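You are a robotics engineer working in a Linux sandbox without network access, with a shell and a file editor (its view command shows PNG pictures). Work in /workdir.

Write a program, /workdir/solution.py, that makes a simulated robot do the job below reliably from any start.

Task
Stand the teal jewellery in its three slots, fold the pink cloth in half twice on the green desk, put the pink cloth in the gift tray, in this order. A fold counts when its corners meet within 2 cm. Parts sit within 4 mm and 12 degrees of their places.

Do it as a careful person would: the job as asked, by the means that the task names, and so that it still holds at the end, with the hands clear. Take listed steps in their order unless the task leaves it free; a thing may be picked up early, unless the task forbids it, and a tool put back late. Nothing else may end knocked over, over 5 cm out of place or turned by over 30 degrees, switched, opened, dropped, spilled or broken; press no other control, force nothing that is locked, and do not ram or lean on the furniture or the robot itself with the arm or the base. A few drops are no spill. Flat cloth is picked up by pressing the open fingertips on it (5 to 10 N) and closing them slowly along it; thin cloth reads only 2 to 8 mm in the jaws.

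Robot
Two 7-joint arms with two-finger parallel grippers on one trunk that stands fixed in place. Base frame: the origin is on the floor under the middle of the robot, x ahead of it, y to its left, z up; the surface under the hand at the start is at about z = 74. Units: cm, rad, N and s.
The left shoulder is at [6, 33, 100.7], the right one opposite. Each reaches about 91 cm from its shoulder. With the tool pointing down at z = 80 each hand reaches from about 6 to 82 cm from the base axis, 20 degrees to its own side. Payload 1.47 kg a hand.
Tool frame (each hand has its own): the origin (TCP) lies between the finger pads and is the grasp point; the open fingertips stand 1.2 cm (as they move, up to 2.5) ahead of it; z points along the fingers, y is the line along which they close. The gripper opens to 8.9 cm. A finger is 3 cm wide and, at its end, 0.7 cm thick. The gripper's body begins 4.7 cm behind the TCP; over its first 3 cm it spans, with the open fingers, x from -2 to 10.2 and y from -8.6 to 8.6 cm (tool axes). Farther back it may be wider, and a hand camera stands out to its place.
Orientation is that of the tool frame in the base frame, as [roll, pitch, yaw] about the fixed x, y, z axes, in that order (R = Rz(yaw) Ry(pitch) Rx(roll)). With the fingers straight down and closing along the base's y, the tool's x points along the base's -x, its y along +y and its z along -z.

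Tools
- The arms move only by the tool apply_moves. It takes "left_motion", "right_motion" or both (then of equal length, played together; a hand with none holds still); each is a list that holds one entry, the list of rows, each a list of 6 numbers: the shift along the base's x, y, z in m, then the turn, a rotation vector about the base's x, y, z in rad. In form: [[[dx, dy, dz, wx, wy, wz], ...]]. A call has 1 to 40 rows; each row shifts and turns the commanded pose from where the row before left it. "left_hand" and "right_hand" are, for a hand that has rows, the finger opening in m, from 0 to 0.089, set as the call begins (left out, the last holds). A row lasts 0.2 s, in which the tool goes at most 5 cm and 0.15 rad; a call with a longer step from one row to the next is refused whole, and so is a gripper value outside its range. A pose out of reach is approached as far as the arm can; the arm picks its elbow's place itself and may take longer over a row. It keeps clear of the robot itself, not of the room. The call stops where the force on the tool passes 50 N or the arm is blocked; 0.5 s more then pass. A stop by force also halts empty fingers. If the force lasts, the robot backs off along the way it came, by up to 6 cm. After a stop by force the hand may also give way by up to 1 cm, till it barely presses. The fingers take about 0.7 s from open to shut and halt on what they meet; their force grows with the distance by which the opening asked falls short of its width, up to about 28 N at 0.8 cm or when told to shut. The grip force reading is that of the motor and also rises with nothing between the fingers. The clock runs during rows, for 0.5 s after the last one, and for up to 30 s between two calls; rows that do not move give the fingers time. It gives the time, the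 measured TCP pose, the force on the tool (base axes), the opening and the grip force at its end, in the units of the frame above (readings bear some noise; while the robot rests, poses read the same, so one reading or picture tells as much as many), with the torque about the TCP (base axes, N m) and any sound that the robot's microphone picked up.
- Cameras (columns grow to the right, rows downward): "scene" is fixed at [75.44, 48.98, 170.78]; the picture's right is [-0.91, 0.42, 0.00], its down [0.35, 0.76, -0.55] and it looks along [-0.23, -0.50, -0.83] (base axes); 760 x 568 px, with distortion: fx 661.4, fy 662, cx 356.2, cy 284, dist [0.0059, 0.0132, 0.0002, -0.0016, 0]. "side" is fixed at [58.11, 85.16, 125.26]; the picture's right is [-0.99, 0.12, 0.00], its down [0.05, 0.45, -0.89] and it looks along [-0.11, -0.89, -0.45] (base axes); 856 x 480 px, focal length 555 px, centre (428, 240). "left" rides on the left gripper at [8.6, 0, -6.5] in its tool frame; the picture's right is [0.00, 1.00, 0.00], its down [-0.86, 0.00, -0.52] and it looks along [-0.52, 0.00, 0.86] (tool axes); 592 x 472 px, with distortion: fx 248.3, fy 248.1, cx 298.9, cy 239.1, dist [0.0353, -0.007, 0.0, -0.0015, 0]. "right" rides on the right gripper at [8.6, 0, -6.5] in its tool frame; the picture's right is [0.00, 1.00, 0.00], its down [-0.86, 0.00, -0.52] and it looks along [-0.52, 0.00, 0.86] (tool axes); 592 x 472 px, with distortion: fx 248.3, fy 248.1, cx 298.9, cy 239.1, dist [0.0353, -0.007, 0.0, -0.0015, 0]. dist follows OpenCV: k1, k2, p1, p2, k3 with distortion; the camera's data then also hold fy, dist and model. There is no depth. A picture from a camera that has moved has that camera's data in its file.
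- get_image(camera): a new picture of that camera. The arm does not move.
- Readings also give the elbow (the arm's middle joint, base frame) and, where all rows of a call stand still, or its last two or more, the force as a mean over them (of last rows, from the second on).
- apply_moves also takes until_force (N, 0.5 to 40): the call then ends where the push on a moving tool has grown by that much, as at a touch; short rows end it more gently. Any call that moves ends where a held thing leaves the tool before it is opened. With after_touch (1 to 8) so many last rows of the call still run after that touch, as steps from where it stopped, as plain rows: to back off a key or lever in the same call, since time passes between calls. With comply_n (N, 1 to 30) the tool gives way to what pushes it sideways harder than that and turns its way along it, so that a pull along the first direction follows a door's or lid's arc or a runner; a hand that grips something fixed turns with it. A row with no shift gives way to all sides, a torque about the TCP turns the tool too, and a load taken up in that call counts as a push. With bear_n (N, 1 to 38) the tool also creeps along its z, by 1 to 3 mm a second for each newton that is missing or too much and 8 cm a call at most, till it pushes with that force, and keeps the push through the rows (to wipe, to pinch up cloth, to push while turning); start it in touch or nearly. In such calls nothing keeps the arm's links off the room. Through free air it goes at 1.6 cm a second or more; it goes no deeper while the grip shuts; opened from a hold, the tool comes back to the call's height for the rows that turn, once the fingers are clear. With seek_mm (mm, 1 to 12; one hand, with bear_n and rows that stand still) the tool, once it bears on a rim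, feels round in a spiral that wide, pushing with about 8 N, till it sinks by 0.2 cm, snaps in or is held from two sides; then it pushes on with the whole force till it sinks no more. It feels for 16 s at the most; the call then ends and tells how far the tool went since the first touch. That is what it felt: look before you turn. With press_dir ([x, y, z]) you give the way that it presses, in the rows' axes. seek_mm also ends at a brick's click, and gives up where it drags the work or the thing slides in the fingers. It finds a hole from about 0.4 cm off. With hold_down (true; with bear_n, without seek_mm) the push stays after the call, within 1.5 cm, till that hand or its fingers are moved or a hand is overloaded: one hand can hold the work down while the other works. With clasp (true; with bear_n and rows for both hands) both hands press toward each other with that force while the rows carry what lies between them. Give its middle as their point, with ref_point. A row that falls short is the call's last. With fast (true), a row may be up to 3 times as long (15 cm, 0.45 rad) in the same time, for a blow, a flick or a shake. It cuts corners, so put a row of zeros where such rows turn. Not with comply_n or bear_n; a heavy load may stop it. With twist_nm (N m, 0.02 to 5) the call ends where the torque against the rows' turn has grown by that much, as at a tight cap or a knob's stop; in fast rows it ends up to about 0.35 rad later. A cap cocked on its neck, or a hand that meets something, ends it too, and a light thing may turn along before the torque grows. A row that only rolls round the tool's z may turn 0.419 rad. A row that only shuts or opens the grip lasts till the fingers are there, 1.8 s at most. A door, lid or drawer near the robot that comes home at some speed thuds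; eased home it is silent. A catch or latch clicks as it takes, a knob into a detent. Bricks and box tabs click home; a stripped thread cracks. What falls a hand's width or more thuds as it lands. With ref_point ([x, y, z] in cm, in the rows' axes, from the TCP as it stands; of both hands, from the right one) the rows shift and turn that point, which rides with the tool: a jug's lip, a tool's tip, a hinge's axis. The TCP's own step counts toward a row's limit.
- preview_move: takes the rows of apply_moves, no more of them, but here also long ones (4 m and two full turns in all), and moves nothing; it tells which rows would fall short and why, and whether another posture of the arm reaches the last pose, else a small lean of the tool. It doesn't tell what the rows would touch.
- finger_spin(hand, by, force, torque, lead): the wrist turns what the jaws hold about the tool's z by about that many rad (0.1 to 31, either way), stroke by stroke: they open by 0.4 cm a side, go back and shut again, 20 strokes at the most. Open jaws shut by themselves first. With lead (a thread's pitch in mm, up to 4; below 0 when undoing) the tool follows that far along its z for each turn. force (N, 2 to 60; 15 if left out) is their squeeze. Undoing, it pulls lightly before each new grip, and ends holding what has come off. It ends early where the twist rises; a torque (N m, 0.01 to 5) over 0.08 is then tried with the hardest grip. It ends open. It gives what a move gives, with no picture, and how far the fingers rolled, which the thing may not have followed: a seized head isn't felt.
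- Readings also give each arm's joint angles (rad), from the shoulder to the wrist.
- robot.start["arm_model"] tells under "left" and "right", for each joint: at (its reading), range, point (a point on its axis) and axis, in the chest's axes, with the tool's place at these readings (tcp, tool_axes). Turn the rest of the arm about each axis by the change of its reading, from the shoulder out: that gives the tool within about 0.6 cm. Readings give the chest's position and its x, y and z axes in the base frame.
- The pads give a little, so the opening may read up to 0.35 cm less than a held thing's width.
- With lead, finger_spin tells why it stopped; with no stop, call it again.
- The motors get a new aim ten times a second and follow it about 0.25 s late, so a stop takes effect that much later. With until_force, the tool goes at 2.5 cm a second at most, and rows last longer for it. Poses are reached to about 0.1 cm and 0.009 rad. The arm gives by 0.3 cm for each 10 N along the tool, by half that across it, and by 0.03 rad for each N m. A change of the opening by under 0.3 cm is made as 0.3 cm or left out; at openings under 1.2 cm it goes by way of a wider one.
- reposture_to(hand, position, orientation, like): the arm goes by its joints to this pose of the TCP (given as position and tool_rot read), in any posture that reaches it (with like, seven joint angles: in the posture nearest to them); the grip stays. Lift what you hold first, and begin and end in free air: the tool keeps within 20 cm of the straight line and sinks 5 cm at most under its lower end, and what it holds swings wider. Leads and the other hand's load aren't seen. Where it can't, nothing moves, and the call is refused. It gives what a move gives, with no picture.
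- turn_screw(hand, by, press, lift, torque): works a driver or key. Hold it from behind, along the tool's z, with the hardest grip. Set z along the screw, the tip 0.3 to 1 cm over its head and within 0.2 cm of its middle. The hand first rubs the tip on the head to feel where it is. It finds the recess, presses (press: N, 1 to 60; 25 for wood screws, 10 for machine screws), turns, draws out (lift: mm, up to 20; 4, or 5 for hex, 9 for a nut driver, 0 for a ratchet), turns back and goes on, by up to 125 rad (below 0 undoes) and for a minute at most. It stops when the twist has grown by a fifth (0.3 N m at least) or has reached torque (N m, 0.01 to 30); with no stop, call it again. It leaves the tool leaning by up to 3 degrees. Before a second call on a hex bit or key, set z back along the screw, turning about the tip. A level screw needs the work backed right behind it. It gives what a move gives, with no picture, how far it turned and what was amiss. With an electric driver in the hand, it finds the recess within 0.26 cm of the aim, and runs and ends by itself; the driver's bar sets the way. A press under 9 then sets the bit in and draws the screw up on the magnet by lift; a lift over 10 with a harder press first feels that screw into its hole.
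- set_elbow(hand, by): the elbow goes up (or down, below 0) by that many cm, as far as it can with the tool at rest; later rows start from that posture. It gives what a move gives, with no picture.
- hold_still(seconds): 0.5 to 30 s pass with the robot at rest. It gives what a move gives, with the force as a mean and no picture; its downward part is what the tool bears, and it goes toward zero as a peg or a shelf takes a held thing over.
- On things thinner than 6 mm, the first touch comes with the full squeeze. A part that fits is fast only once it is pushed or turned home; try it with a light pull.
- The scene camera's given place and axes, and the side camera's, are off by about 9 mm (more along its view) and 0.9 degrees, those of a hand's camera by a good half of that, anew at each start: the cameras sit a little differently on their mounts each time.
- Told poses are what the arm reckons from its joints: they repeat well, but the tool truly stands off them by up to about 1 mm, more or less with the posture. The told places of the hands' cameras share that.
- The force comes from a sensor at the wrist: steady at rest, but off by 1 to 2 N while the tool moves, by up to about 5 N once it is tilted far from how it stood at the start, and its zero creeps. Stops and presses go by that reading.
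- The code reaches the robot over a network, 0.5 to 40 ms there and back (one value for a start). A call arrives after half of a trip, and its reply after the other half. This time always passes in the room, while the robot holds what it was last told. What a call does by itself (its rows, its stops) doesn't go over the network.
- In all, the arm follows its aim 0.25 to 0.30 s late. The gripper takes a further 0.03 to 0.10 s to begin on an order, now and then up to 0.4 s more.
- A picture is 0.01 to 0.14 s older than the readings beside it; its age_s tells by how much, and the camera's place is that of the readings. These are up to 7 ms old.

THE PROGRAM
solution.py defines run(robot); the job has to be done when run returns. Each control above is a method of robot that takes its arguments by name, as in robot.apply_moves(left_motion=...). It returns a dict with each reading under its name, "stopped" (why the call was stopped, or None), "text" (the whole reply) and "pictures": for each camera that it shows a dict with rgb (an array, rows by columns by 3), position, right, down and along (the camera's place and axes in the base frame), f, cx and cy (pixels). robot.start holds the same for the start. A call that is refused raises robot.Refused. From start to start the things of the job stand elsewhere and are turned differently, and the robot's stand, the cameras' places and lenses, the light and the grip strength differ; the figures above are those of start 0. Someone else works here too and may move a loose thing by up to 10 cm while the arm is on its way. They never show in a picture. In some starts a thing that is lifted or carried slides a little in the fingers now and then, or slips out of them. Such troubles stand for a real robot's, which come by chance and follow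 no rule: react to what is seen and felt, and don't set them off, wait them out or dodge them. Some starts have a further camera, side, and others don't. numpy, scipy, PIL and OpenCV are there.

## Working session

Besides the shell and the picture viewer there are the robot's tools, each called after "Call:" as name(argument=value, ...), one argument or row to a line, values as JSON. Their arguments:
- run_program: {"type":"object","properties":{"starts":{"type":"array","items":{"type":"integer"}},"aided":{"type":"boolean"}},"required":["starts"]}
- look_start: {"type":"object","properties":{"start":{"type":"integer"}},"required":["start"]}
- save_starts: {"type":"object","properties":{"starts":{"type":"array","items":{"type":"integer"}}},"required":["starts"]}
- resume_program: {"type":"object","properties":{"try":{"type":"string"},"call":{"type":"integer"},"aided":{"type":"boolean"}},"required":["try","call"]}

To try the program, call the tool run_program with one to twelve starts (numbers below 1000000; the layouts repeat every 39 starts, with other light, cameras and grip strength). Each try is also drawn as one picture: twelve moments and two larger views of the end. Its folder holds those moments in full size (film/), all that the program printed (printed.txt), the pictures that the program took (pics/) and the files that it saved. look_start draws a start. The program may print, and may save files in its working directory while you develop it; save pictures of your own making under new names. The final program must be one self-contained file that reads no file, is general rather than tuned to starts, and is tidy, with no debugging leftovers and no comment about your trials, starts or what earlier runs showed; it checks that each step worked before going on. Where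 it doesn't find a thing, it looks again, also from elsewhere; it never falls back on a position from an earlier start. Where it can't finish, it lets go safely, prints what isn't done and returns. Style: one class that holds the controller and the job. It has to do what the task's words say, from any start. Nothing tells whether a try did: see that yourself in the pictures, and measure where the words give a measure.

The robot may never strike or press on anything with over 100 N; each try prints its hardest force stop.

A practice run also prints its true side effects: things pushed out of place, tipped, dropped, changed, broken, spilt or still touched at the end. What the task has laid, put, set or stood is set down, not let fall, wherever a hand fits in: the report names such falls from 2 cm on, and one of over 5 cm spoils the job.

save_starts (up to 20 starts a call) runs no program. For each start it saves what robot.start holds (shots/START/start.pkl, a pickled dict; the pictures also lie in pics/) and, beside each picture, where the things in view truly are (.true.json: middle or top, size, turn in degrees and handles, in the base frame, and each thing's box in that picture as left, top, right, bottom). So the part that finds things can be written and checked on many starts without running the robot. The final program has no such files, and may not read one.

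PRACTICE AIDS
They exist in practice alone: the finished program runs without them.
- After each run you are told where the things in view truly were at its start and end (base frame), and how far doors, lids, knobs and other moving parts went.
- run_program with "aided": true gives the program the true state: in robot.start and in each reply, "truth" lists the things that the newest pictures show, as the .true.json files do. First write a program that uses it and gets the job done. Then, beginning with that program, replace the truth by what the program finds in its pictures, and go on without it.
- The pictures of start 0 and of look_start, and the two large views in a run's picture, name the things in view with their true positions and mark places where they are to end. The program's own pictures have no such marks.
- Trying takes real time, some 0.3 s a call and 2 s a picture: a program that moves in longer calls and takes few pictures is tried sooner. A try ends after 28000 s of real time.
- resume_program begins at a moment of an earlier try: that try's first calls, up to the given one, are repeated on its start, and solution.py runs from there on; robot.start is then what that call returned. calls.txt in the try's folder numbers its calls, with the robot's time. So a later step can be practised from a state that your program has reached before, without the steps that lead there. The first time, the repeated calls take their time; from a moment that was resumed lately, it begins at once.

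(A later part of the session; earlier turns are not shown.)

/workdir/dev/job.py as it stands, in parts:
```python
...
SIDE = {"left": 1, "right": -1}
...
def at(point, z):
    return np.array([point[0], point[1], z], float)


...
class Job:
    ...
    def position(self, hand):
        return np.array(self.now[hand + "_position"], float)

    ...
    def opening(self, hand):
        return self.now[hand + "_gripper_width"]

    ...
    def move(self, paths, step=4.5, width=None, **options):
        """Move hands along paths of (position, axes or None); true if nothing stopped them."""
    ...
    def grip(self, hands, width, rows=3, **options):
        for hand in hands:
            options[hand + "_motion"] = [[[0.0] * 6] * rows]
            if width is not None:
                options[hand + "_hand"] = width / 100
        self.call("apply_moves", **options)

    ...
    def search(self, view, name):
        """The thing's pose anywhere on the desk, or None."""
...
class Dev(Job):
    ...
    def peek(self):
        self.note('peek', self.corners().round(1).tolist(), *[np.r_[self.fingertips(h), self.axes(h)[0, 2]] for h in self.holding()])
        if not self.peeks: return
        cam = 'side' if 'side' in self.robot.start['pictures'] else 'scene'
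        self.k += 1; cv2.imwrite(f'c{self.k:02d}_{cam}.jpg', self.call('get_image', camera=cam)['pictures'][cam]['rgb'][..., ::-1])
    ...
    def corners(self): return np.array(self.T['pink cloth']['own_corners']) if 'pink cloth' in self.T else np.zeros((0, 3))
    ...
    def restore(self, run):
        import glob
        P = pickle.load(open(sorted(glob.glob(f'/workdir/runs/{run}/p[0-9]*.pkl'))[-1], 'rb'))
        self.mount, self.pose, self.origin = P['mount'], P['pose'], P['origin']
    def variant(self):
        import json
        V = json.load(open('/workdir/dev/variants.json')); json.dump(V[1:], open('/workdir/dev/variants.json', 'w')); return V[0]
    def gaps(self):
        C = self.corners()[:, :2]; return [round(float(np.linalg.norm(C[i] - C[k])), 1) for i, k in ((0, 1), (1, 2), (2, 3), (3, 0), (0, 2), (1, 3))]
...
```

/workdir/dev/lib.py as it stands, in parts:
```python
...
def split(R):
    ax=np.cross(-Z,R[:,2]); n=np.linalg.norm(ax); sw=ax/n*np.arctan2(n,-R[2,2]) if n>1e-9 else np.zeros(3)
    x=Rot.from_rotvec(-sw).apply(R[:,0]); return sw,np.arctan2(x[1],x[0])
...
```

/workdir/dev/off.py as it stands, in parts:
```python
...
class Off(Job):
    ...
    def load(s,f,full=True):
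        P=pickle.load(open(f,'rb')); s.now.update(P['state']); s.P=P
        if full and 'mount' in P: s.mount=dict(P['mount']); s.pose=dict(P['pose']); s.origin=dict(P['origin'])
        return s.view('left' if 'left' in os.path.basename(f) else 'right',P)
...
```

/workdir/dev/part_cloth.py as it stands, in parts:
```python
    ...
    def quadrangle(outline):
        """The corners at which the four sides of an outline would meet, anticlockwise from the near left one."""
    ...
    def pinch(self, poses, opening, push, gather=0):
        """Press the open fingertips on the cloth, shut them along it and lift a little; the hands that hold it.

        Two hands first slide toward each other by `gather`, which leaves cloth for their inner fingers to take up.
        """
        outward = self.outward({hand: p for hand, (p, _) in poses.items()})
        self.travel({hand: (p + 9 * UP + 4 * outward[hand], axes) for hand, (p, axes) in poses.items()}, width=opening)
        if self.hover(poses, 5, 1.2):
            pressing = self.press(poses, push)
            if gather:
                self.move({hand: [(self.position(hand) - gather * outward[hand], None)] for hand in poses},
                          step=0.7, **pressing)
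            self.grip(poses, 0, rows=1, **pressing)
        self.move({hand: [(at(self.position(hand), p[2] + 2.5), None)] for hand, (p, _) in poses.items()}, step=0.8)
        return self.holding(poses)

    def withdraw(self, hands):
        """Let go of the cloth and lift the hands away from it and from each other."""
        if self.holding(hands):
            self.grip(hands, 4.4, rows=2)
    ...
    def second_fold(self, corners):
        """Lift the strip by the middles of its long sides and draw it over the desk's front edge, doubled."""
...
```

```bash
cd /workdir && cat dev/x13.py dev/x14.py dev/x15.py; cat dev/build.py; cat dev/tops.py dev/seg.py
```

```text
def rel(j):
    C = j.corners(); return f"{(C - C.mean(0))[:, :2].round(1).tolist()} z {np.round(C[:, 2] - 74, 1)} max {max(j.gaps())}"
def MAIN(j):
    v = j.variant(); j.restore(v['run']); j.V = dict(j.V, **v); j.peeks = v.get('peeks', False)
    o = pickle.load(open(f"/workdir/runs/{v['run']}/{v['top']}_top.pkl", 'rb'))['outline']
    for k in range(v['from'], v.get('to', 3)):
        r = (j.first_fold, j.second_fold, j.pack)[k](j.quadrangle(o))
        if k < 2: o = j.look_at_cloth(); ok = j.neat(o, k + 1)
        else: ok = j.packed(); print(unplace(j.pose['tray'], j.corners()).round(1)[:, :2].tolist())
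        print(k, r, ok, j.gaps(), rel(j) if k else '', '#', j.calls)
class Enough(Exception): pass
LIMIT = 720
def rel(j):
    C = j.corners(); return f"{(C - C.mean(0))[:, :2].round(1).tolist()} z {np.round(C[:, 2] - 74, 1)} max {max(j.gaps())}"
def wrap_stage(j, name, before=None):
    f = getattr(j, name)
    def g(*a, **k):
        if before: before()
        j.note('R', name, 'begin', j.gaps()); j.story.append(name[:2] + name[-1]); r = f(*a, **k); j.note('R', name, 'end', r if isinstance(r, (bool, np.bool_)) else '', rel(j)); return r
    setattr(j, name, g)
def MAIN(j):
    C = j.chance.choice; look = j.look_at_cloth; j.V = dict(j.V)
    def limited():
        if j.now['clock'] > LIMIT: raise Enough
        return look()
    j.look_at_cloth = limited
    def v2(): j.V.update(low=float(C([0.5, 1.2, 1.9]))); j.note('R V', j.V['low'])
    def v3(): j.V.update(tb=float(C([0, 2]))); j.note('R V', j.V['tb'])
    wrap_stage(j, 'first_fold'); wrap_stage(j, 'second_fold', v2); wrap_stage(j, 'pack', v3); wrap_stage(j, 'packed'); wrap_stage(j, 'mend')
    j.survey(); ok = j.attempt(j.stand_jewellery); print('jewels', ok, round(j.now['clock'])); j.note('R jewels', ok)
    j.park_rest()
    try:
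        while True:
            j.story.clear(); j.fold_and_pack(); print(*j.story, 'OK', max(j.gaps()), round(j.now['clock']))
    except Enough: print(*j.story)
class Enough(Exception): pass
LIMIT, FOLD = 560, 370
def rel(j):
    C = j.corners(); return f"{(C - C.mean(0))[:, :2].round(1).tolist()} z {np.round(C[:, 2] - 74, 1)} max {max(j.gaps())}"
def wrap_stage(j, name, before=None):
    f = getattr(j, name)
    def g(*a, **k):
        if before: before(*a)
        j.note('R', name, 'begin', j.gaps()); j.story.append(name[:2] + name[-1]); r = f(*a, **k); j.note('R', name, 'end', r if isinstance(r, (bool, np.bool_)) else '', rel(j)); return r
    setattr(j, name, g)
BASE = dict(deep=3.4, wide=4.6, gather=0, across=0, hem=None, length=26.5)
FLAT = dict(A={}, B=dict(gather=2), C=dict(hem=(2.6, 0.2), wide=4.2, gather=2, length=28.5), D=dict(across=1), F=dict(deep=4.0, wide=4.0, gather=2))
HEAP = dict(a={}, s=dict(deep=2.4, wide=4.0, length=27.5))
def MAIN(j):
    C = j.chance.choice; look, neat, spread, score = j.look_at_cloth, j.neat, j.spread, j.pair_score; j.V = dict(j.V); st = dict(oracle=False, folding=False)
    def limited():
        if j.now['clock'] > LIMIT + 70 * st['folding']: raise Enough
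        return look()
    def neat2(o, k):
        r = neat(o, k)
        if r and k == 0: j.story.append('N')
        st['folding'] = r and (k > 0 or FOLD < j.now['clock'] < LIMIT - 30)
        return st['folding']
    def spread2(o, held, stuck):
        T = FLAT if j.shown(o) > 0.6 else HEAP; name = str(C(list(T))); st['oracle'] = T is HEAP and C([0, 1])
        j.V.update(BASE, **{}); j.V.update(T[name], name=name + 'o' * st['oracle']); j.story.append(j.V['name'])
        return spread(o, held, stuck)
    def score2(o, l, r, held):
        s = score(o, l, r, held); K = j.corners()[:, :2]
        if st['oracle']:
            D = [np.linalg.norm(K - t['point'][:2], axis=1) for t in (l, r)]
            if all(np.sort(d)[0] < 3 and np.sort(d)[1] > 4 for d in D) and (D[0].argmin() - D[1].argmin()) % 2: s += 10
        return s
    j.look_at_cloth, j.neat, j.spread, j.pair_score = limited, neat2, spread2, score2
    def v2(q): j.V.update(low=float(C([0.5, 1.2, 1.9]))); j.note('R V', j.V['low'])
    wrap_stage(j, 'first_fold'); wrap_stage(j, 'second_fold', v2); wrap_stage(j, 'pack'); wrap_stage(j, 'packed'); wrap_stage(j, 'mend')
    j.quick_start()
    try: j.fold_and_pack(); print(*j.story, 'OK', max(j.gaps()))
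    except Enough: print(*j.story)
#!/usr/bin/env python3
"""build.py final | dev [extra.py]"""
import sys,re
d='/workdir/dev/'
s=''.join(open(d+f'part_{p}.py').read() for p in('head','motion','vision','jewel','cloth','tail'))
if sys.argv[1]=='final':
    s=re.sub(r'^ *self\.(note|peek)\(.*\)\n','',s,flags=re.M)
    open(d+'job_final.py','w').write(s)
else:
    s+=open(d+'part_debug.py').read()
    open(d+'job.py','w').write(s)
    for f in sys.argv[2:]: s+='\n'+open(f).read()
open('/workdir/solution.py','w').write(s)
"""tops.py cols dir...: the top views of the given tries, one block of rows per try"""
import sys,glob,cv2,numpy as np
cols=int(sys.argv[1]); rows=[]
for pat in sys.argv[2:]:
  pat,*sl=pat.split(':'); sl=slice(*[int(s) if s else None for s in sl]) if sl else slice(None)
  for d in sorted(glob.glob(f'/workdir/runs/{pat}*')):
    fs=sorted(glob.glob(d+'/c*_top.jpg'),key=lambda f:int(f.split('/')[-1][1:-8]))[sl]
    W=min(1600//cols,400); ims=[]
    for f in fs:
        im=cv2.resize(cv2.imread(f),(W,W),interpolation=cv2.INTER_AREA); cv2.putText(im,d.split('start')[1]+' '+f.split('/')[-1][:-8],(3,14),0,0.45,(0,255,255),1); ims.append(im)
    while len(ims)%cols: ims.append(ims[0]*0)
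    rows+=[np.hstack(ims[i:i+cols]) for i in range(0,len(ims),cols)]
cv2.imwrite('/workdir/view/a.png',np.vstack(rows))
"""seg.py RUN k [k2]: log between TOP k and TOP k+1, compact"""
import sys,re,glob
f=glob.glob(f'/workdir/runs/{sys.argv[1]}*/log.txt')[0]; k=int(sys.argv[2]); k2=int(sys.argv[3]) if len(sys.argv)>3 else k+1
on=False
for l in open(f):
    m=re.search(r'TOP (\d+)',l)
    if m and int(m[1])==k: on=True
    if on and ' pic ' not in l:
        l=l.replace('stopped in row','STOP').replace('apply ','').replace('the force on the tool changed by as much','touch')
        if '-q' not in sys.argv: l=re.sub(r' q \[.*?\]','',l)
        print(re.sub(r' +',' ',l).strip()[:150])
    if m and int(m[1])==k2: break
```

```bash
cd /workdir && nproc; for r in 063_start131 063_start218 063_start219 064_start221 064_start228 064_start229; do echo == $r; awk '/R second_fold begin/{on=1; print last} /TOP/{last=$0} on&&/PINCH|peek|R V|TOP/{print} on&&/TOP/{on=0}' runs/$r*/log.txt | cut -c1-230; done
```

```text
2
== 063_start131
 419.9 #227 TOP 7 0.5 [[71.7, 15.7, 75.7], [42.9, 16.3, 74.8], [42.4, 16.4, 74.2], [71.2, 16.0, 74.3]] [28.8, 0.5, 28.8, 0.6, 29.3, 28.3]
 436.1 #234 PINCH ['left', 'right'] 0.21 0.23
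 441.4 #236 peek [[38.5, 14.4, 76.7], [36.4, 13.7, 76.3], [36.8, 8.3, 72.0], [39.3, 6.9, 72.2]] [36.56 12.8  89.44 -0.01] [36.52  4.13 89.75  0.  ]
 445.6 #237 peek [[45.0, 15.0, 74.5], [44.0, 13.8, 74.9], [40.1, 8.1, 74.2], [40.3, 7.2, 74.1]] [56.89 12.74 75.02  0.  ] [57.03  4.1  75.45  0.  ]
 453.4 #242 TOP 8 0.3 [[44.9, 15.1, 74.4], [43.9, 13.9, 74.9], [39.9, 8.2, 74.1], [40.2, 7.2, 74.1]] [1.6, 7.0, 1.0, 9.2, 8.5, 7.7]
== 063_start218
 327.9 #193 TOP 6 0.48 [[38.3, 11.8, 75.6], [37.2, 11.6, 74.1], [66.7, 11.4, 74.1], [66.4, 11.5, 75.1]] [1.1, 29.5, 0.3, 28.1, 28.4, 29.2]
 344.4 #200 PINCH ['left', 'right'] 0.29 0.32
 349.7 #202 peek [[28.0, 9.8, 77.5], [32.3, 9.7, 75.8], [32.2, 10.1, 76.0], [34.6, 9.9, 77.2]] [31.61  7.83 89.34  0.  ] [31.52 -0.47 89.79 -0.14]
 354.6 #203 peek [[39.5, 9.7, 75.2], [39.3, 9.7, 74.1], [40.0, 9.9, 74.1], [40.4, 10.1, 74.1]] [52.   7.8 75.7 -0. ] [51.9  -0.34 75.96 -0.14]
 362.8 #208 TOP 7 0.25 [[39.6, 9.6, 75.4], [39.2, 9.6, 74.1], [39.9, 9.9, 74.2], [40.4, 10.1, 74.1]] [0.4, 0.8, 0.5, 0.9, 0.4, 1.3]
== 063_start219
 274.4 #161 TOP 4 0.49 [[37.3, 0.2, 74.1], [66.1, 0.0, 74.2], [66.5, -0.4, 74.4], [38.0, -0.2, 74.1]] [28.8, 0.6, 28.5, 0.8, 29.2, 28.1]
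 292.5 #168 PINCH ['left', 'right'] 0.23 0.35
 297.7 #170 peek [[30.8, -2.4, 76.3], [32.3, -2.7, 77.1], [32.2, -2.6, 76.0], [30.6, -2.6, 76.3]] [31.46 -3.69 89.15 -0.  ] [ 31.53 -12.43  89.82  -0.01]
 302.5 #171 peek [[39.2, -0.7, 74.1], [41.7, -1.0, 74.1], [40.0, -1.3, 74.1], [40.1, -1.0, 74.1]] [51.92 -3.74 74.28  0.  ] [ 51.94 -12.22  75.01  -0.  ]
 310.1 #176 TOP 5 0.23 [[38.4, -0.8, 74.1], [41.1, -1.1, 74.1], [39.3, -1.5, 74.1], [39.4, -1.1, 74.2]] [2.7, 1.8, 0.4, 1.0, 1.1, 1.7]
== 064_start221
 464.9 #215 TOP 11 0.5 [[32.4, 20.4, 74.1], [61.5, 20.1, 74.1], [61.4, 20.2, 74.1], [32.3, 19.6, 74.1]] [29.1, 0.1, 29.1, 0.8, 29.0, 29.2]
 480.1 #221 PINCH ['left', 'right'] 0.25 0.25
 486.2 #223 peek [[26.5, 18.4, 76.8], [25.8, 17.2, 77.0], [27.8, 13.8, 73.3], [25.6, 12.6, 73.1]] [26.4  16.63 89.32 -0.  ] [26.39  7.98 89.68 -0.  ]
 490.3 #224 peek [[34.7, 19.3, 74.9], [34.8, 18.4, 75.0], [31.5, 13.7, 74.7], [30.9, 12.6, 74.7]] [46.87 16.67 75.69  0.  ] [46.88  8.02 76.12 -0.  ]
 498.4 #229 TOP 12 0.29 [[34.7, 19.4, 74.7], [34.8, 18.5, 74.8], [31.4, 13.8, 74.4], [30.9, 12.7, 74.5]] [0.9, 5.8, 1.2, 7.7, 6.5, 7.0]
== 064_start228
 562.3 #263 TOP 14 0.5 [[37.2, 15.5, 74.8], [66.1, 15.2, 74.9], [66.5, 14.7, 74.2], [37.4, 15.4, 74.1]] [28.9, 0.6, 29.1, 0.2, 29.3, 28.7]
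 577.2 #269 PINCH ['left', 'right'] 0.48 0.32
 583.3 #271 peek [[29.7, 14.0, 76.1], [32.5, 13.3, 76.5], [31.9, 13.0, 75.7], [30.2, 13.2, 75.7]] [31.38 11.69 89.17  0.01] [31.43  2.88 89.8   0.  ]
 588.3 #272 peek [[38.7, 14.0, 74.9], [39.6, 13.8, 74.1], [39.0, 13.2, 74.1], [38.8, 13.6, 74.1]] [51.84 11.56 74.91  0.01] [51.86  2.96 75.53  0.01]
 596.3 #277 TOP 15 0.26 [[38.7, 14.0, 75.0], [39.6, 13.8, 74.1], [39.0, 13.2, 74.1], [38.8, 13.7, 74.2]] [0.9, 0.8, 0.5, 0.3, 0.9, 0.8]
== 064_start229
 420.9 #198 TOP 10 0.51 [[42.7, 1.8, 74.1], [70.9, 0.5, 74.7], [72.1, 1.7, 75.2], [42.9, 3.1, 74.1]] [28.2, 1.7, 29.2, 1.3, 29.4, 28.1]
 436.2 #204 PINCH ['left', 'right'] 0.21 0.16
 442.3 #206 peek [[34.4, -10.0, 69.5], [43.0, -9.6, 74.9], [37.1, 1.0, 76.4], [36.4, 0.4, 75.9]] [36.42 -0.69 89.12  0.  ] [36.53 -9.51 89.81  0.  ]
 446.4 #207 peek [[37.7, -9.0, 73.6], [46.4, -9.2, 74.0], [44.6, 0.6, 74.1], [44.1, 1.4, 74.1]] [56.89 -0.88 74.95 -0.  ] [56.89 -9.65 75.49  0.  ]
 454.0 #212 TOP 11 0.31 [[37.6, -8.9, 73.4], [46.4, -9.2, 74.0], [44.6, 0.6, 74.1], [44.1, 1.4, 74.1]] [8.8, 10.0, 0.9, 12.2, 11.8, 10.8]
```

```bash
cd /workdir && ls runs | grep -v '^06[34]' | tail -40 | tr '\n' ' '; cat dev/variants.json | head -c 600
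```

```text
037_start100 038_start100 039_start100 040_start100 041_start101 041_start104 041_start105 041_start113 042_start101 043_start101 044_start101 045_start101 046_start101 047_start101 048_start101 049_start101 050_start101 051_start101 052_start101 053_start101 054_start101 055_start101 056_start101 057_start101 058_start101 059_start200 059_start201 059_start202 059_start203 059_start204 059_start205 059_start206 059_start207 059_start208 059_start209 059_start210 059_start211 060_start101 061_start203 062_start203 []
```

```bash
cd /workdir && python3 - <<'E'
import cv2,numpy as np
L=[('063_start131',7),('064_start221',11),('064_start229',10),('063_start218',6),('063_start219',4),('064_start228',14)]
rows=[[],[]]
for r,k in L:
    for i in (0,1):
        im=cv2.imread(f'runs/{r}/c{k+i:02d}_top.jpg'); im=cv2.resize(im,(330,330)); cv2.putText(im,r[-3:],(3,14),0,0.5,(0,255,255),1); rows[i].append(im)
cv2.imwrite('view/a.png',np.vstack([np.hstack(r) for r in rows]))
E
```

```text
(no output)
```

View /workdir/view/a.png

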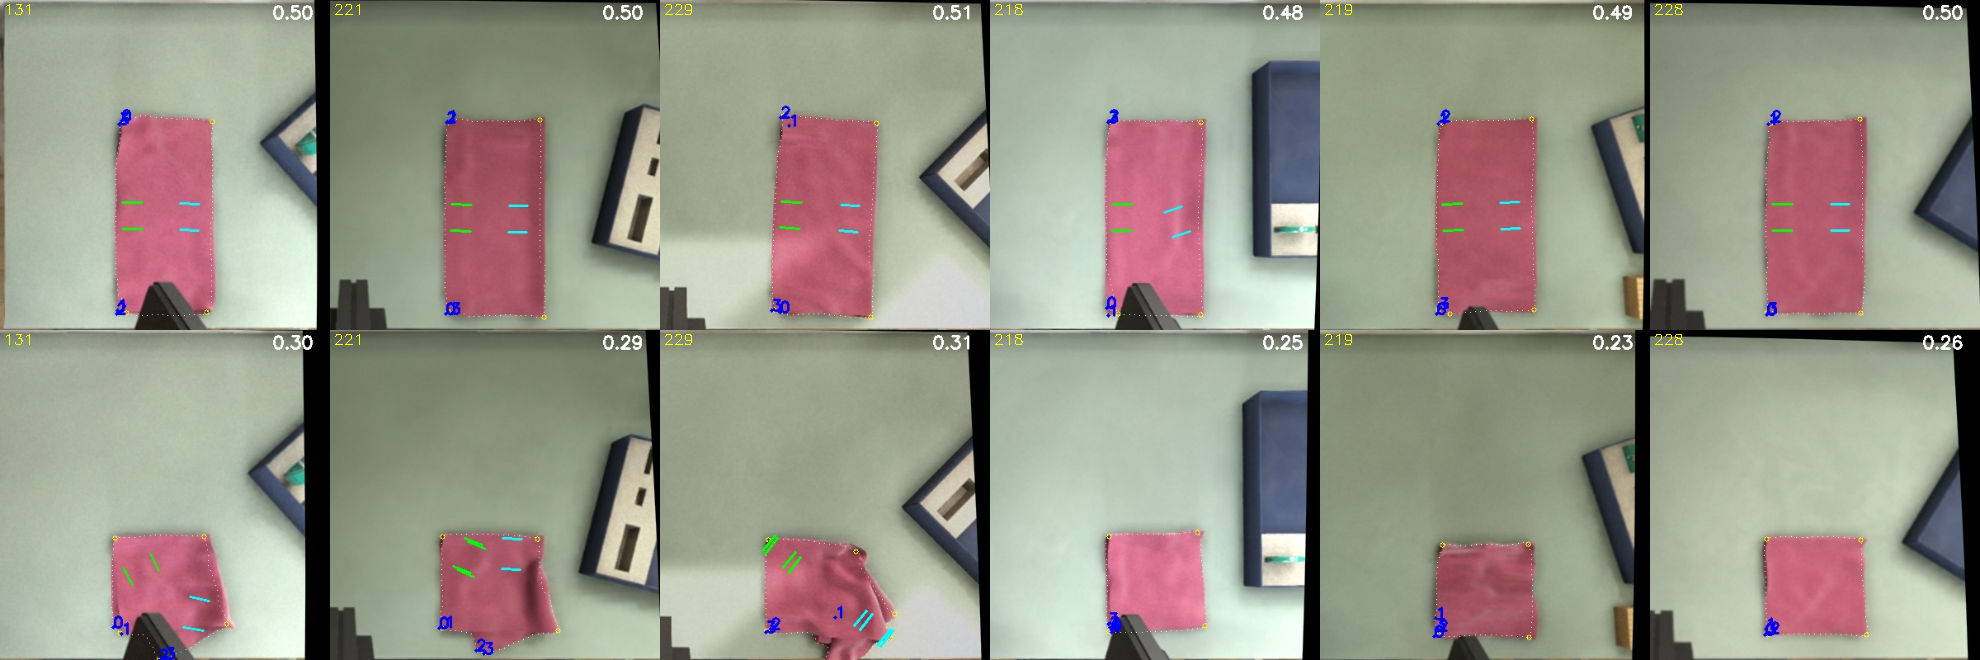

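```bash
cd /workdir && python3 dev/seg.py 064_start221 11 12; python3 dev/seg.py 064_start228 14 15 | head -24; sed -n 215,224p runs/064_start221/calls.txt | cut -c1-200
```

```text
464.9 #215 TOP 11 0.5 [[32.4, 20.4, 74.1], [61.5, 20.1, 74.1], [61.4, 20.2, 74.1], [32.3, 19.6, 74.1]] [29.1, 0.1, 29.1, 0.8, 29.0, 29.2]
464.9 #215 NEAT 1 [-0.14 0.05 -0.21 0.41] [0.72 0.32 0.24 0.87]
464.9 #215 R V 1.9
464.9 #215 R second_fold begin [29.1, 0.1, 29.1, 0.8, 29.0, 29.2]
469.4 #216 l n16 [47.11 22.1 85.45] F [-0.1 -0.2 -0.3] w 4.01 0.2
469.4 #216 r n16 [46.63 4.56 85.89] F [-0.1 0.1 0.2] w 4.01 0.0
471.0 #217 l n5 [46.96 18.1 77.74] F [ 0.1 -0.5 0.1] w 4.01 0.1
471.0 #217 r n5 [46.74 8.51 78.09] F [-0.2 0.2 0.4] w 4.01 0.0
472.1 #218 l n3 [46.86 18.04 76.69] F [-0.3 -0.2 -0.2] w 4.01 0.0
472.1 #218 r n3 [46.7 8.54 77.08] F [-0.2 0.1 0.2] w 4.01 0.0
473.3 #219 l n3 [47.07 17.95 76.6 ] F [-3.1 0.4 14.3] w 4.08 2.6
473.3 #219 r n3 [46.89 8.7 76.82] F [-2.2 -1.3 13.4] w 4.05 1.6
478.8 #220 l n1 [47.15 17.9 76.66] F [-1.9 -1.2 13.2] w 0.32 4.8
478.8 #220 r n1 [46.98 8.87 76.91] F [-0.3 1.5 12.1] w 0.25 25.9
480.1 #221 l n4 [46.85 18.12 78.29] F [-0.2 -0.1 -0.7] w 0.25 2.5
480.1 #221 r n4 [46.74 8.59 78.45] F [-0.2 0.2 -0.1] w 0.25 25.8
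480.1 #221 PINCH ['left', 'right'] 0.25 0.25
485.2 #222 l n22 [26.4 16.65 91.82] F [-0.2 0.1 -0.4] w 0.25 2.4
485.2 #222 r n22 [26.36 7.06 92. ] F [-0.1 0.5 -0.3] w 0.25 25.8
486.2 #223 peek [[26.5, 18.4, 76.8], [25.8, 17.2, 77.0], [27.8, 13.8, 73.3], [25.6, 12.6, 73.1]] [26.4 16.63 89.32 -0. ] [26.39 7.98 89.68 -0. ]
490.3 #224 l n18 [46.87 16.67 78.19] F [-0.3 -0.2 -0.2] w 0.25 2.9
490.3 #224 r n18 [46.89 7.12 78.45] F [-0.4 0.4 0.3] w 0.25 25.6
490.3 #224 peek [[34.7, 19.3, 74.9], [34.8, 18.4, 75.0], [31.5, 13.7, 74.7], [30.9, 12.6, 74.7]] [46.87 16.67 75.69 0. ] [46.88 8.02 76.12 -0. ]
491.7 #225 l n3 [46.88 16.68 78.18] F [ 0. -0.4 -0.1] w 2.32 0.1
491.7 #225 r n3 [46.92 7.14 78.46] F [ 0. 0.5 -0.1] w 2.32 0.1
494.2 #226 l n10 [46.84 22.67 90.31] F [ 0. -0.2 -0.2] w 2.32 0.1
494.2 #226 r n10 [46.83 1.12 90.39] F [0.1 0.6 0.6] w 2.32 0.0
494.2 #226 R second_fold end True [[1.8, 3.3], [1.8, 2.4], [-1.6, -2.3], [-2.1, -3.4]] z [0.7 0.8 0.4 0.5] max 7.7
498.4 #227 l n16 [ 40.02 34.26 104.93] F [ 0.6 -0.1 -1. ] w 0.0 18.1
498.4 #227 r n16 [ 40.01 6.35 105.06] F [-0.2 -0.7 0.4] w 0.0 19.6
498.4 #229 TOP 12 0.29 [[34.7, 19.4, 74.7], [34.8, 18.5, 74.8], [31.4, 13.8, 74.4], [30.9, 12.7, 74.5]] [0.9, 5.8, 1.2, 7.7, 6.5, 7.0]
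562.3 #263 TOP 14 0.5 [[37.2, 15.5, 74.8], [66.1, 15.2, 74.9], [66.5, 14.7, 74.2], [37.4, 15.4, 74.1]] [28.9, 0.6, 29.1, 0.2, 29.3, 28.7]
562.3 #263 NEAT 1 [-0.1 -0.08 -0.06 -0.06] [0.21 0.31 0.33 0.71]
562.3 #263 R V 1.2
562.3 #263 R second_fold begin [28.9, 0.6, 29.1, 0.2, 29.3, 28.7]
566.6 #264 l n15 [51.96 17.09 85.47] F [ 0.1 -0.2 0.2] w 4.0 0.0
566.6 #264 r n15 [52.05 -0.62 85.91] F [ 0. -0.7 1. ] w 4.0 0.1
568.2 #265 l n5 [51.96 13.08 77.7 ] F [-0.1 0. 0.5] w 4.0 0.0
568.2 #265 r n5 [51.99 3.57 78.17] F [ 0.1 -0.4 1.3] w 4.0 0.0
569.3 #266 l n3 [51.99 13.15 76.71] F [ 0.1 -0.2 0.3] w 4.0 0.0
569.3 #266 r n3 [52. 3.42 77.01] F [ 0.2 -0.6 1. ] w 4.0 0.0
570.5 #267 l n3 [52.19 13.03 76.55] F [-2.5 0.6 14.1] w 4.08 1.6
570.5 #267 r n3 [52.23 3.55 76.94] F [-1.9 -2. 13.6] w 4.04 2.0
576.1 #268 l n1 [52.3 12.92 76.63] F [-1.6 -0.5 12.9] w 0.48 6.4
576.1 #268 r n1 [52.31 3.64 76.98] F [ 0.5 -0.3 11.7] w 0.4 7.1
577.2 #269 l n3 [52.01 13.08 78.1 ] F [-0.2 -0.1 -0.1] w 0.48 5.9
577.2 #269 r n3 [52.03 3.46 78.57] F [ 0.2 -0.1 1.2] w 0.32 5.5
577.2 #269 PINCH ['left', 'right'] 0.48 0.32
582.3 #270 l n22 [31.35 11.69 91.68] F [ 0. -0.3 0. ] w 0.48 6.6
582.3 #270 r n22 [31.37 1.96 92.12] F [ 0. -0.3 0.7] w 0.32 5.3
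583.3 #271 peek [[29.7, 14.0, 76.1], [32.5, 13.3, 76.5], [31.9, 13.0, 75.7], [30.2, 13.2, 75.7]] [31.38 11.69 89.17 0.01] [31.43 2.88 89.8 0. ]
588.3 #272 l n18 [51.83 11.55 77.41] F [ 0.4 -0.1 1.5] w 0.52 6.6
588.3 #272 r n18 [51.85 2.05 77.86] F [ 0.5 -0.4 2. ] w 0.36 6.4
588.3 #272 peek [[38.7, 14.0, 74.9], [39.6, 13.8, 74.1], [39.0, 13.2, 74.1], [38.8, 13.6, 74.1]] [51.84 11.56 74.91 0.01] [51.86 2.96 75.53 0.01]
589.9 #273 l n3 [51.84 11.56 77.31] F [ 0. -0.1 0.2] w 2.32 0.1
215 464.9 s get_image
216 469.4 s apply_moves
217 471.0 s apply_moves
218 472.1 s apply_moves
219 473.3 s apply_moves
220 478.8 s apply_moves
221 480.1 s apply_moves
222 485.2 s apply_moves
223 486.2 s hold_still
224 490.3 s apply_moves
```

```bash
cd /workdir && python3 - <<'E'
import glob,re,numpy as np
rows=[]
for f in glob.glob('runs/06[34]*/log.txt'):
    L=open(f).read().split('\n')
    for i,l in enumerate(L):
        if 'PINCH' in l:
            for p in L[i-2:i]:
                m=re.search(r'apply (\w) n.* w ([\d.]+) ([\d.]+)',p)
                if m: rows.append((m[1]=='l',float(m[2]),float(m[3])))
R=np.array(rows)
for lo,hi in ((0,0.05),(0.05,0.15),(0.15,0.22),(0.22,0.3),(0.3,0.4),(0.4,0.6),(0.6,2)):
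    s=R[(R[:,1]>=lo)&(R[:,1]<hi)]; print(lo,hi,len(s),np.histogram(s[:,2],[0,2,4,6,8,12,16,20,24,40])[0])
E
grep -n "grip(.*, 0" dev/old_cloth_0*.py | head -20
```

```text
0 0.05 9 [3 0 0 0 0 0 1 4 1]
0.05 0.15 4 [1 2 0 1 0 0 0 0 0]
0.15 0.22 167 [  1   6  11  10  24   0   0   9 106]
0.22 0.3 231 [ 0 26 56 42 44  5  0  6 52]
0.3 0.4 114 [ 0  9 16 20 21  1  0  0 47]
0.4 0.6 30 [ 0  2  6  4  2  0  4  1 11]
0.6 2 41 [ 0  0  1  0  2  0  6 12 20]
dev/old_cloth_058.py:123:            self.grip(poses, 0, rows=1, **self.press(poses, push))
dev/old_cloth_060.py:123:            self.grip(poses, 0, rows=1, **self.press(poses, push))
dev/old_cloth_062.py:138:            self.grip(poses, 0, rows=1, **self.press(poses, push))
dev/old_cloth_062.py:409:        self.grip(["right"], 0, rows=1)
```

```bash
cd /workdir && python3 - <<'E'
import re
p='dev/part_cloth.py'; s=open(p).read()
s=s.replace("""            self.grip(poses, 0, rows=1, **pressing)
        self.move({hand: [(at(self.position(hand), p[2] + 2.5), None)] for hand, (p, _) in poses.items()}, step=0.8)
""","""            self.grip(poses, 0, rows=1, **pressing)
            self.peek()
            if self.V.get("firm"):
                self.grip(poses, 0, rows=1)
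        self.move({hand: [(at(self.position(hand), p[2] + 2.5), None)] for hand, (p, _) in poses.items()}, step=0.8)
        self.peek()
""")
open(p,'w').write(s)
E
cat > dev/x16.py <<'E'
def rel(j):
    C = j.corners(); return f"{(C - C.mean(0))[:, :2].round(1).tolist()} z {np.round(C[:, 2] - 74, 1)} max {max(j.gaps())}"
def MAIN(j):
    v = j.variant(); j.restore(v['run']); j.V = dict(j.V, **v); j.peeks = v.get('peeks', False)
    P = pickle.load(open(f"/workdir/runs/{v['run']}/{v['top']}_top.pkl", 'rb')); C0 = P['corners']; j.pose = P['pose']
    pinch = j.pinch
    def p2(*a, **k):
        r = pinch(*a, **k); print({k: x for k, x in v.items() if k not in ('run', 'top')}, 'moved', (j.corners() - C0)[:, 0].round(1), [(j.opening(h), j.now[h + '_gripper_force']) for h in SIDE]); return r
    j.pinch = p2
    j.second_fold(j.quadrangle(P['outline']) + [v.get('dx', 0), 0, 0]); print(rel(j))
E
python3 dev/build.py dev dev/x16.py
python3 - <<'E'
import json
b=dict(run='064_start221',top='c11',low=1.2)
json.dump([dict(b,**v) for v in [dict(firm=1),dict(),dict(w=5.4),dict(w=6.4),dict(w=5.4,f=8)]],open('/workdir/dev/variants.json','w'))
E
```

```text
(no output)
```

Call:
resume_program(
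  try="064_start221",
  call=215,
  aided=true,
)

```text
start 221: the program ran to its end; ended at 496 s after 12 calls; force stops 0; side effects: none; picture: runs/065_start221/film.png
truly, at the start (base frame, cm): blue gift tray middle [49.5, -17.7, 75.4], turned -14.0 degrees; teal resin bangle middle [37.5, 26.7, 78.2], turned 100.0 degrees; teal resin ring middle [38.8, 19.4, 76.5], turned 100.0 degrees; teal resin pendant middle [39.7, 14.2, 76.7], turned 100.0 degrees; pink cloth middle [61.8, 19.8, 75.6], its own corners [[64.3, 10.0, 74.1], [56.7, 16.1, 74.1], [64.7, 31.3, 74.1], [68.5, 28.9, 74.1]], 27% lying open; green desk top [54.9, -6.2, 74.0], turned -90.0 degrees; gift tray top [48.6, -21.3, 74.4], turned -14.0 degrees; jewellery rest middle [38.4, 21.5, 75.0], turned -80.0 degrees; door lever middle [82.2, 56.2, 102.1], turned to -0.0 degrees (shut 0.0, open 40.0)
truly, at the end (base frame, cm): blue gift tray middle [49.5, -17.7, 75.4], turned -14.0 degrees; teal resin bangle middle [68.1, -18.7, 78.2], turned 70.0 degrees; teal resin ring middle [65.4, -26.0, 76.5], turned 70.0 degrees; teal resin pendant middle [63.5, -30.9, 76.7], turned 69.0 degrees; pink cloth middle [38.8, 9.1, 74.8], its own corners [[34.3, 19.3, 74.4], [34.6, 19.4, 74.4], [28.4, 11.2, 74.7], [29.3, 4.4, 73.2]], 33% lying open; green desk top [54.9, -6.2, 74.0], turned -90.0 degrees; gift tray top [48.6, -21.3, 74.4], turned -14.0 degrees; jewellery rest middle [66.1, -24.1, 75.0], turned -110.0 degrees
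truly, parts that move: door lever turns from 0 (shut) to 40 (open) degrees: -0 at the start, -0 to -0 on the way, -0 at the end
{'low': 1.2, 'firm': 1} moved [ 1.8 -1.6 -0.6  0.6] [(0.21, 25.9), (0.21, 6.8)]
[[2.6, 5.7], [2.9, 5.8], [-3.3, -2.4], [-2.4, -9.2]] z [ 0.4  0.4  0.7 -0.8] max 15.9
```

```bash
cd /workdir; ls runs | tail -2; cat runs/065*/log.txt | sed 's/ q \[.*\]//' | cut -c1-170
```

```text
064_start243
065_start221
    469.3 #1 apply l n16 [47.04 22.09 85.46] F [-0.1  0.1 -0.2] w 4.01 0.1 
    469.3 #1 apply r n16 [46.62  4.49 85.84] F [-0.1  0.3  0.2] w 4.01 0.2 
    470.8 #2 apply l n5 [46.94 18.07 77.7 ] F [ 0.  -0.4 -0.2] w 4.01 0.1 
    470.8 #2 apply r n5 [46.76  8.62 78.12] F [0.1 0.1 0.1] w 4.01 0.0 
    472.0 #3 apply l n3 [47.02 18.11 76.71] F [-0.1 -0.1 -0.1] w 4.01 0.0 
    472.0 #3 apply r n3 [46.68  8.53 77.07] F [-0.1  0.3  0.2] w 4.01 0.0 
    473.1 #4 apply l n3 [47.22 18.04 76.57] F [-3.   1.7 15.8] w 4.08 1.8 
    473.1 #4 apply r n3 [46.92  8.73 76.82] F [-2.5 -1.6 14.2] w 4.08 2.0 
    478.7 #5 apply l n1 [47.23 17.96 76.67] F [-2.1 -0.8 13.3] w 0.36 3.5 
    478.7 #5 apply r n1 [47.01  8.83 76.87] F [-0.2  2.  12.8] w 0.29 8.7 
 478.7 #5 peek [[34.6, 20.4, 74.1], [60.2, 20.1, 74.1], [60.9, 19.6, 74.1], [33.3, 18.8, 74.1]] [47.26 17.95 74.17  0.01] [47.07  9.76 74.55  0.02]
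    479.4 #6 apply l n1 [47.23 17.96 76.67] F [-2.1 -0.6 13.4] w 0.36 3.1 
    479.4 #6 apply r n1 [47.01  8.83 76.87] F [-0.2  2.  12.8] w 0.29 8.4 
    480.8 #7 apply l n4 [46.97 18.12 78.35] F [ 0.1  0.1 -0.4] w 0.21 25.9 
    480.8 #7 apply r n4 [46.71  8.51 78.3 ] F [ 0.   0.2 -0.1] w 0.21 6.8 
 480.8 #7 peek [[34.2, 20.3, 74.1], [59.9, 20.0, 74.1], [60.8, 19.3, 74.1], [32.9, 18.4, 74.1]] [46.98 18.11 75.85  0.  ] [46.74  9.42 75.97  0.01]
 480.8 #7 PINCH ['left', 'right'] 0.21 0.21
    486.0 #8 apply l n22 [26.34 16.7  91.9 ] F [-0.2 -0.8 -0.4] w 0.21 25.7 
    486.0 #8 apply r n22 [26.41  7.05 91.87] F [ 0.1  1.  -0.3] w 0.21 7.4 
 487.0 #9 peek [[26.6, 18.7, 76.4], [26.3, 17.5, 76.7], [33.2, 12.7, 74.1], [25.0, 6.0, 70.2]] [26.34 16.7  89.39  0.  ] [26.43  7.95 89.54  0.  ]
    492.0 #10 apply l n18 [46.87 16.72 77.67] F [-0.4  0.  -0.2] w 0.21 25.2 
    492.0 #10 apply r n18 [46.8   7.13 77.62] F [0.1 0.6 0.3] w 0.21 7.1 
 492.0 #10 peek [[34.3, 19.2, 74.5], [34.6, 19.4, 74.4], [28.5, 11.2, 74.7], [29.3, 4.2, 73.5]] [46.88 16.71 75.17  0.  ] [46.81  8.04 75.29  0.  ]
    493.3 #11 apply l n3 [46.87 16.72 77.67] F [-0.4 -0.2 -0.3] w 2.28 0.0 
    493.3 #11 apply r n3 [46.79  7.14 77.63] F [0.  0.6 0. ] w 2.32 0.0 
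    496.0 #12 apply l n10 [46.9  22.71 89.68] F [ 0.1 -0.2 -0.5] w 2.28 0.0 
    496.0 #12 apply r n10 [46.78  1.09 89.67] F [0.1 0.3 0. ] w 2.32 0.0 
 496.0 #12 real 105.66
```

```bash
cd /workdir && python3 - <<'E'
import json
b=dict(run='064_start221',top='c11',low=1.2)
json.dump([dict(b,**v) for v in [dict(w=5.4),dict(w=6.4),dict(w=7.6),dict(w=5.4,f=7)]],open('/workdir/dev/variants.json','w'))
E
```

```text
(no output)
```

Call:
resume_program(
  try="064_start221",
  call=215,
  aided=true,
)

```text
start 221: the program ran to its end; ended at 491 s after 11 calls; force stops 0; side effects: none; picture: runs/066_start221/film.png
truly, at the start (base frame, cm): blue gift tray middle [49.5, -17.7, 75.4], turned -14.0 degrees; teal resin bangle middle [37.5, 26.7, 78.2], turned 100.0 degrees; teal resin ring middle [38.8, 19.4, 76.5], turned 100.0 degrees; teal resin pendant middle [39.7, 14.2, 76.7], turned 100.0 degrees; pink cloth middle [61.8, 19.8, 75.6], its own corners [[64.3, 10.0, 74.1], [56.7, 16.1, 74.1], [64.7, 31.3, 74.1], [68.5, 28.9, 74.1]], 27% lying open; green desk top [54.9, -6.2, 74.0], turned -90.0 degrees; gift tray top [48.6, -21.3, 74.4], turned -14.0 degrees; jewellery rest middle [38.4, 21.5, 75.0], turned -80.0 degrees; door lever middle [82.2, 56.2, 102.1], turned to -0.0 degrees (shut 0.0, open 40.0)
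truly, at the end (base frame, cm): blue gift tray middle [49.5, -17.7, 75.4], turned -14.0 degrees; teal resin bangle middle [68.1, -18.7, 78.2], turned 70.0 degrees; teal resin ring middle [65.4, -26.0, 76.5], turned 70.0 degrees; teal resin pendant middle [63.5, -30.9, 76.7], turned 69.0 degrees; pink cloth middle [41.3, 12.2, 74.4], its own corners [[34.8, 19.0, 74.8], [34.9, 19.7, 74.8], [34.6, 19.6, 74.9], [34.1, 18.0, 74.6]], 25% lying open; green desk top [54.9, -6.2, 74.0], turned -90.0 degrees; gift tray top [48.6, -21.3, 74.4], turned -14.0 degrees; jewellery rest middle [66.1, -24.1, 75.0], turned -110.0 degrees
truly, parts that move: door lever turns from 0 (shut) to 40 (open) degrees: -0 at the start, -0 to -0 on the way, -0 at the end
{'low': 1.2, 'w': 5.4} moved [ 3.2 -1.5 -1.5  2.4] [(0.4, 26.0), (1.04, 22.1)]
[[0.2, -0.1], [0.3, 0.6], [0.0, 0.5], [-0.5, -1.1]] z [0.8 0.8 0.9 0.6] max 1.9
```

Call:
resume_program(
  try="064_start221",
  call=215,
  aided=true,
)

```text
start 221: the program ran to its end; ended at 493 s after 11 calls; force stops 0; side effects: none; picture: runs/067_start221/film.png
truly, at the start (base frame, cm): blue gift tray middle [49.5, -17.7, 75.4], turned -14.0 degrees; teal resin bangle middle [37.5, 26.7, 78.2], turned 100.0 degrees; teal resin ring middle [38.8, 19.4, 76.5], turned 100.0 degrees; teal resin pendant middle [39.7, 14.2, 76.7], turned 100.0 degrees; pink cloth middle [61.8, 19.8, 75.6], its own corners [[64.3, 10.0, 74.1], [56.7, 16.1, 74.1], [64.7, 31.3, 74.1], [68.5, 28.9, 74.1]], 27% lying open; green desk top [54.9, -6.2, 74.0], turned -90.0 degrees; gift tray top [48.6, -21.3, 74.4], turned -14.0 degrees; jewellery rest middle [38.4, 21.5, 75.0], turned -80.0 degrees; door lever middle [82.2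, 56.2, 102.1], turned to -0.0 degrees (shut 0.0, open 40.0)
truly, at the end (base frame, cm): blue gift tray middle [49.5, -17.7, 75.4], turned -14.0 degrees; teal resin bangle middle [68.1, -18.7, 78.2], turned 70.0 degrees; teal resin ring middle [65.4, -26.0, 76.5], turned 70.0 degrees; teal resin pendant middle [63.5, -30.9, 76.7], turned 69.0 degrees; pink cloth middle [42.3, 11.5, 74.6], its own corners [[34.9, 18.4, 74.1], [36.5, 19.1, 74.3], [35.7, 18.7, 74.2], [34.1, 13.5, 74.1]], 25% lying open; green desk top [54.9, -6.2, 74.0], turned -90.0 degrees; gift tray top [48.6, -21.3, 74.4], turned -14.0 degrees; jewellery rest middle [66.1, -24.1, 75.0], turned -110.0 degrees
truly, parts that move: door lever turns from 0 (shut) to 40 (open) degrees: -0 at the start, -0 to -0 on the way, -0 at the end
{'low': 1.2, 'w': 6.4} moved [ 3.  -2.7 -2.7  2.8] [(1.16, 25.9), (0.29, 26.0)]
[[-0.4, 1.0], [1.2, 1.7], [0.4, 1.3], [-1.2, -3.9]] z [0.1 0.3 0.2 0.1] max 6.1
```

Call:
resume_program(
  try="064_start221",
  call=215,
  aided=true,
)

```text
start 221: the program ran to its end; ended at 495 s after 11 calls; force stops 0; side effects: none; picture: runs/068_start221/film.png
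truly, at the start (base frame, cm): blue gift tray middle [49.5, -17.7, 75.4], turned -14.0 degrees; teal resin bangle middle [37.5, 26.7, 78.2], turned 100.0 degrees; teal resin ring middle [38.8, 19.4, 76.5], turned 100.0 degrees; teal resin pendant middle [39.7, 14.2, 76.7], turned 100.0 degrees; pink cloth middle [61.8, 19.8, 75.6], its own corners [[64.3, 10.0, 74.1], [56.7, 16.1, 74.1], [64.7, 31.3, 74.1], [68.5, 28.9, 74.1]], 27% lying open; green desk top [54.9, -6.2, 74.0], turned -90.0 degrees; gift tray top [48.6, -21.3, 74.4], turned -14.0 degrees; jewellery rest middle [38.4, 21.5, 75.0], turned -80.0 degrees; door lever middle [82.2, 56.2, 102.1], turned to -0.0 degrees (shut 0.0, open 40.0)
truly, at the end (base frame, cm): blue gift tray middle [49.5, -17.7, 75.4], turned -14.0 degrees; teal resin bangle middle [68.1, -18.7, 78.2], turned 70.0 degrees; teal resin ring middle [65.4, -26.0, 76.5], turned 70.0 degrees; teal resin pendant middle [63.5, -30.9, 76.7], turned 69.0 degrees; pink cloth middle [42.5, 12.2, 74.4], its own corners [[35.7, 19.2, 74.7], [36.0, 19.5, 74.6], [35.7, 19.4, 74.7], [35.3, 18.2, 74.6]], 26% lying open; green desk top [54.9, -6.2, 74.0], turned -90.0 degrees; gift tray top [48.6, -21.3, 74.4], turned -14.0 degrees; jewellery rest middle [66.1, -24.1, 75.0], turned -110.0 degrees
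truly, parts that move: door lever turns from 0 (shut) to 40 (open) degrees: -0 at the start, -0 to -0 on the way, -0 at the end
{'low': 1.2, 'w': 7.6} moved [ 3.5 -3.  -3.   3.1] [(0.4, 26.0), (0.76, 22.7)]
[[0.0, 0.1], [0.3, 0.4], [0.0, 0.3], [-0.4, -0.9]] z [0.7 0.6 0.7 0.6] max 1.5
```

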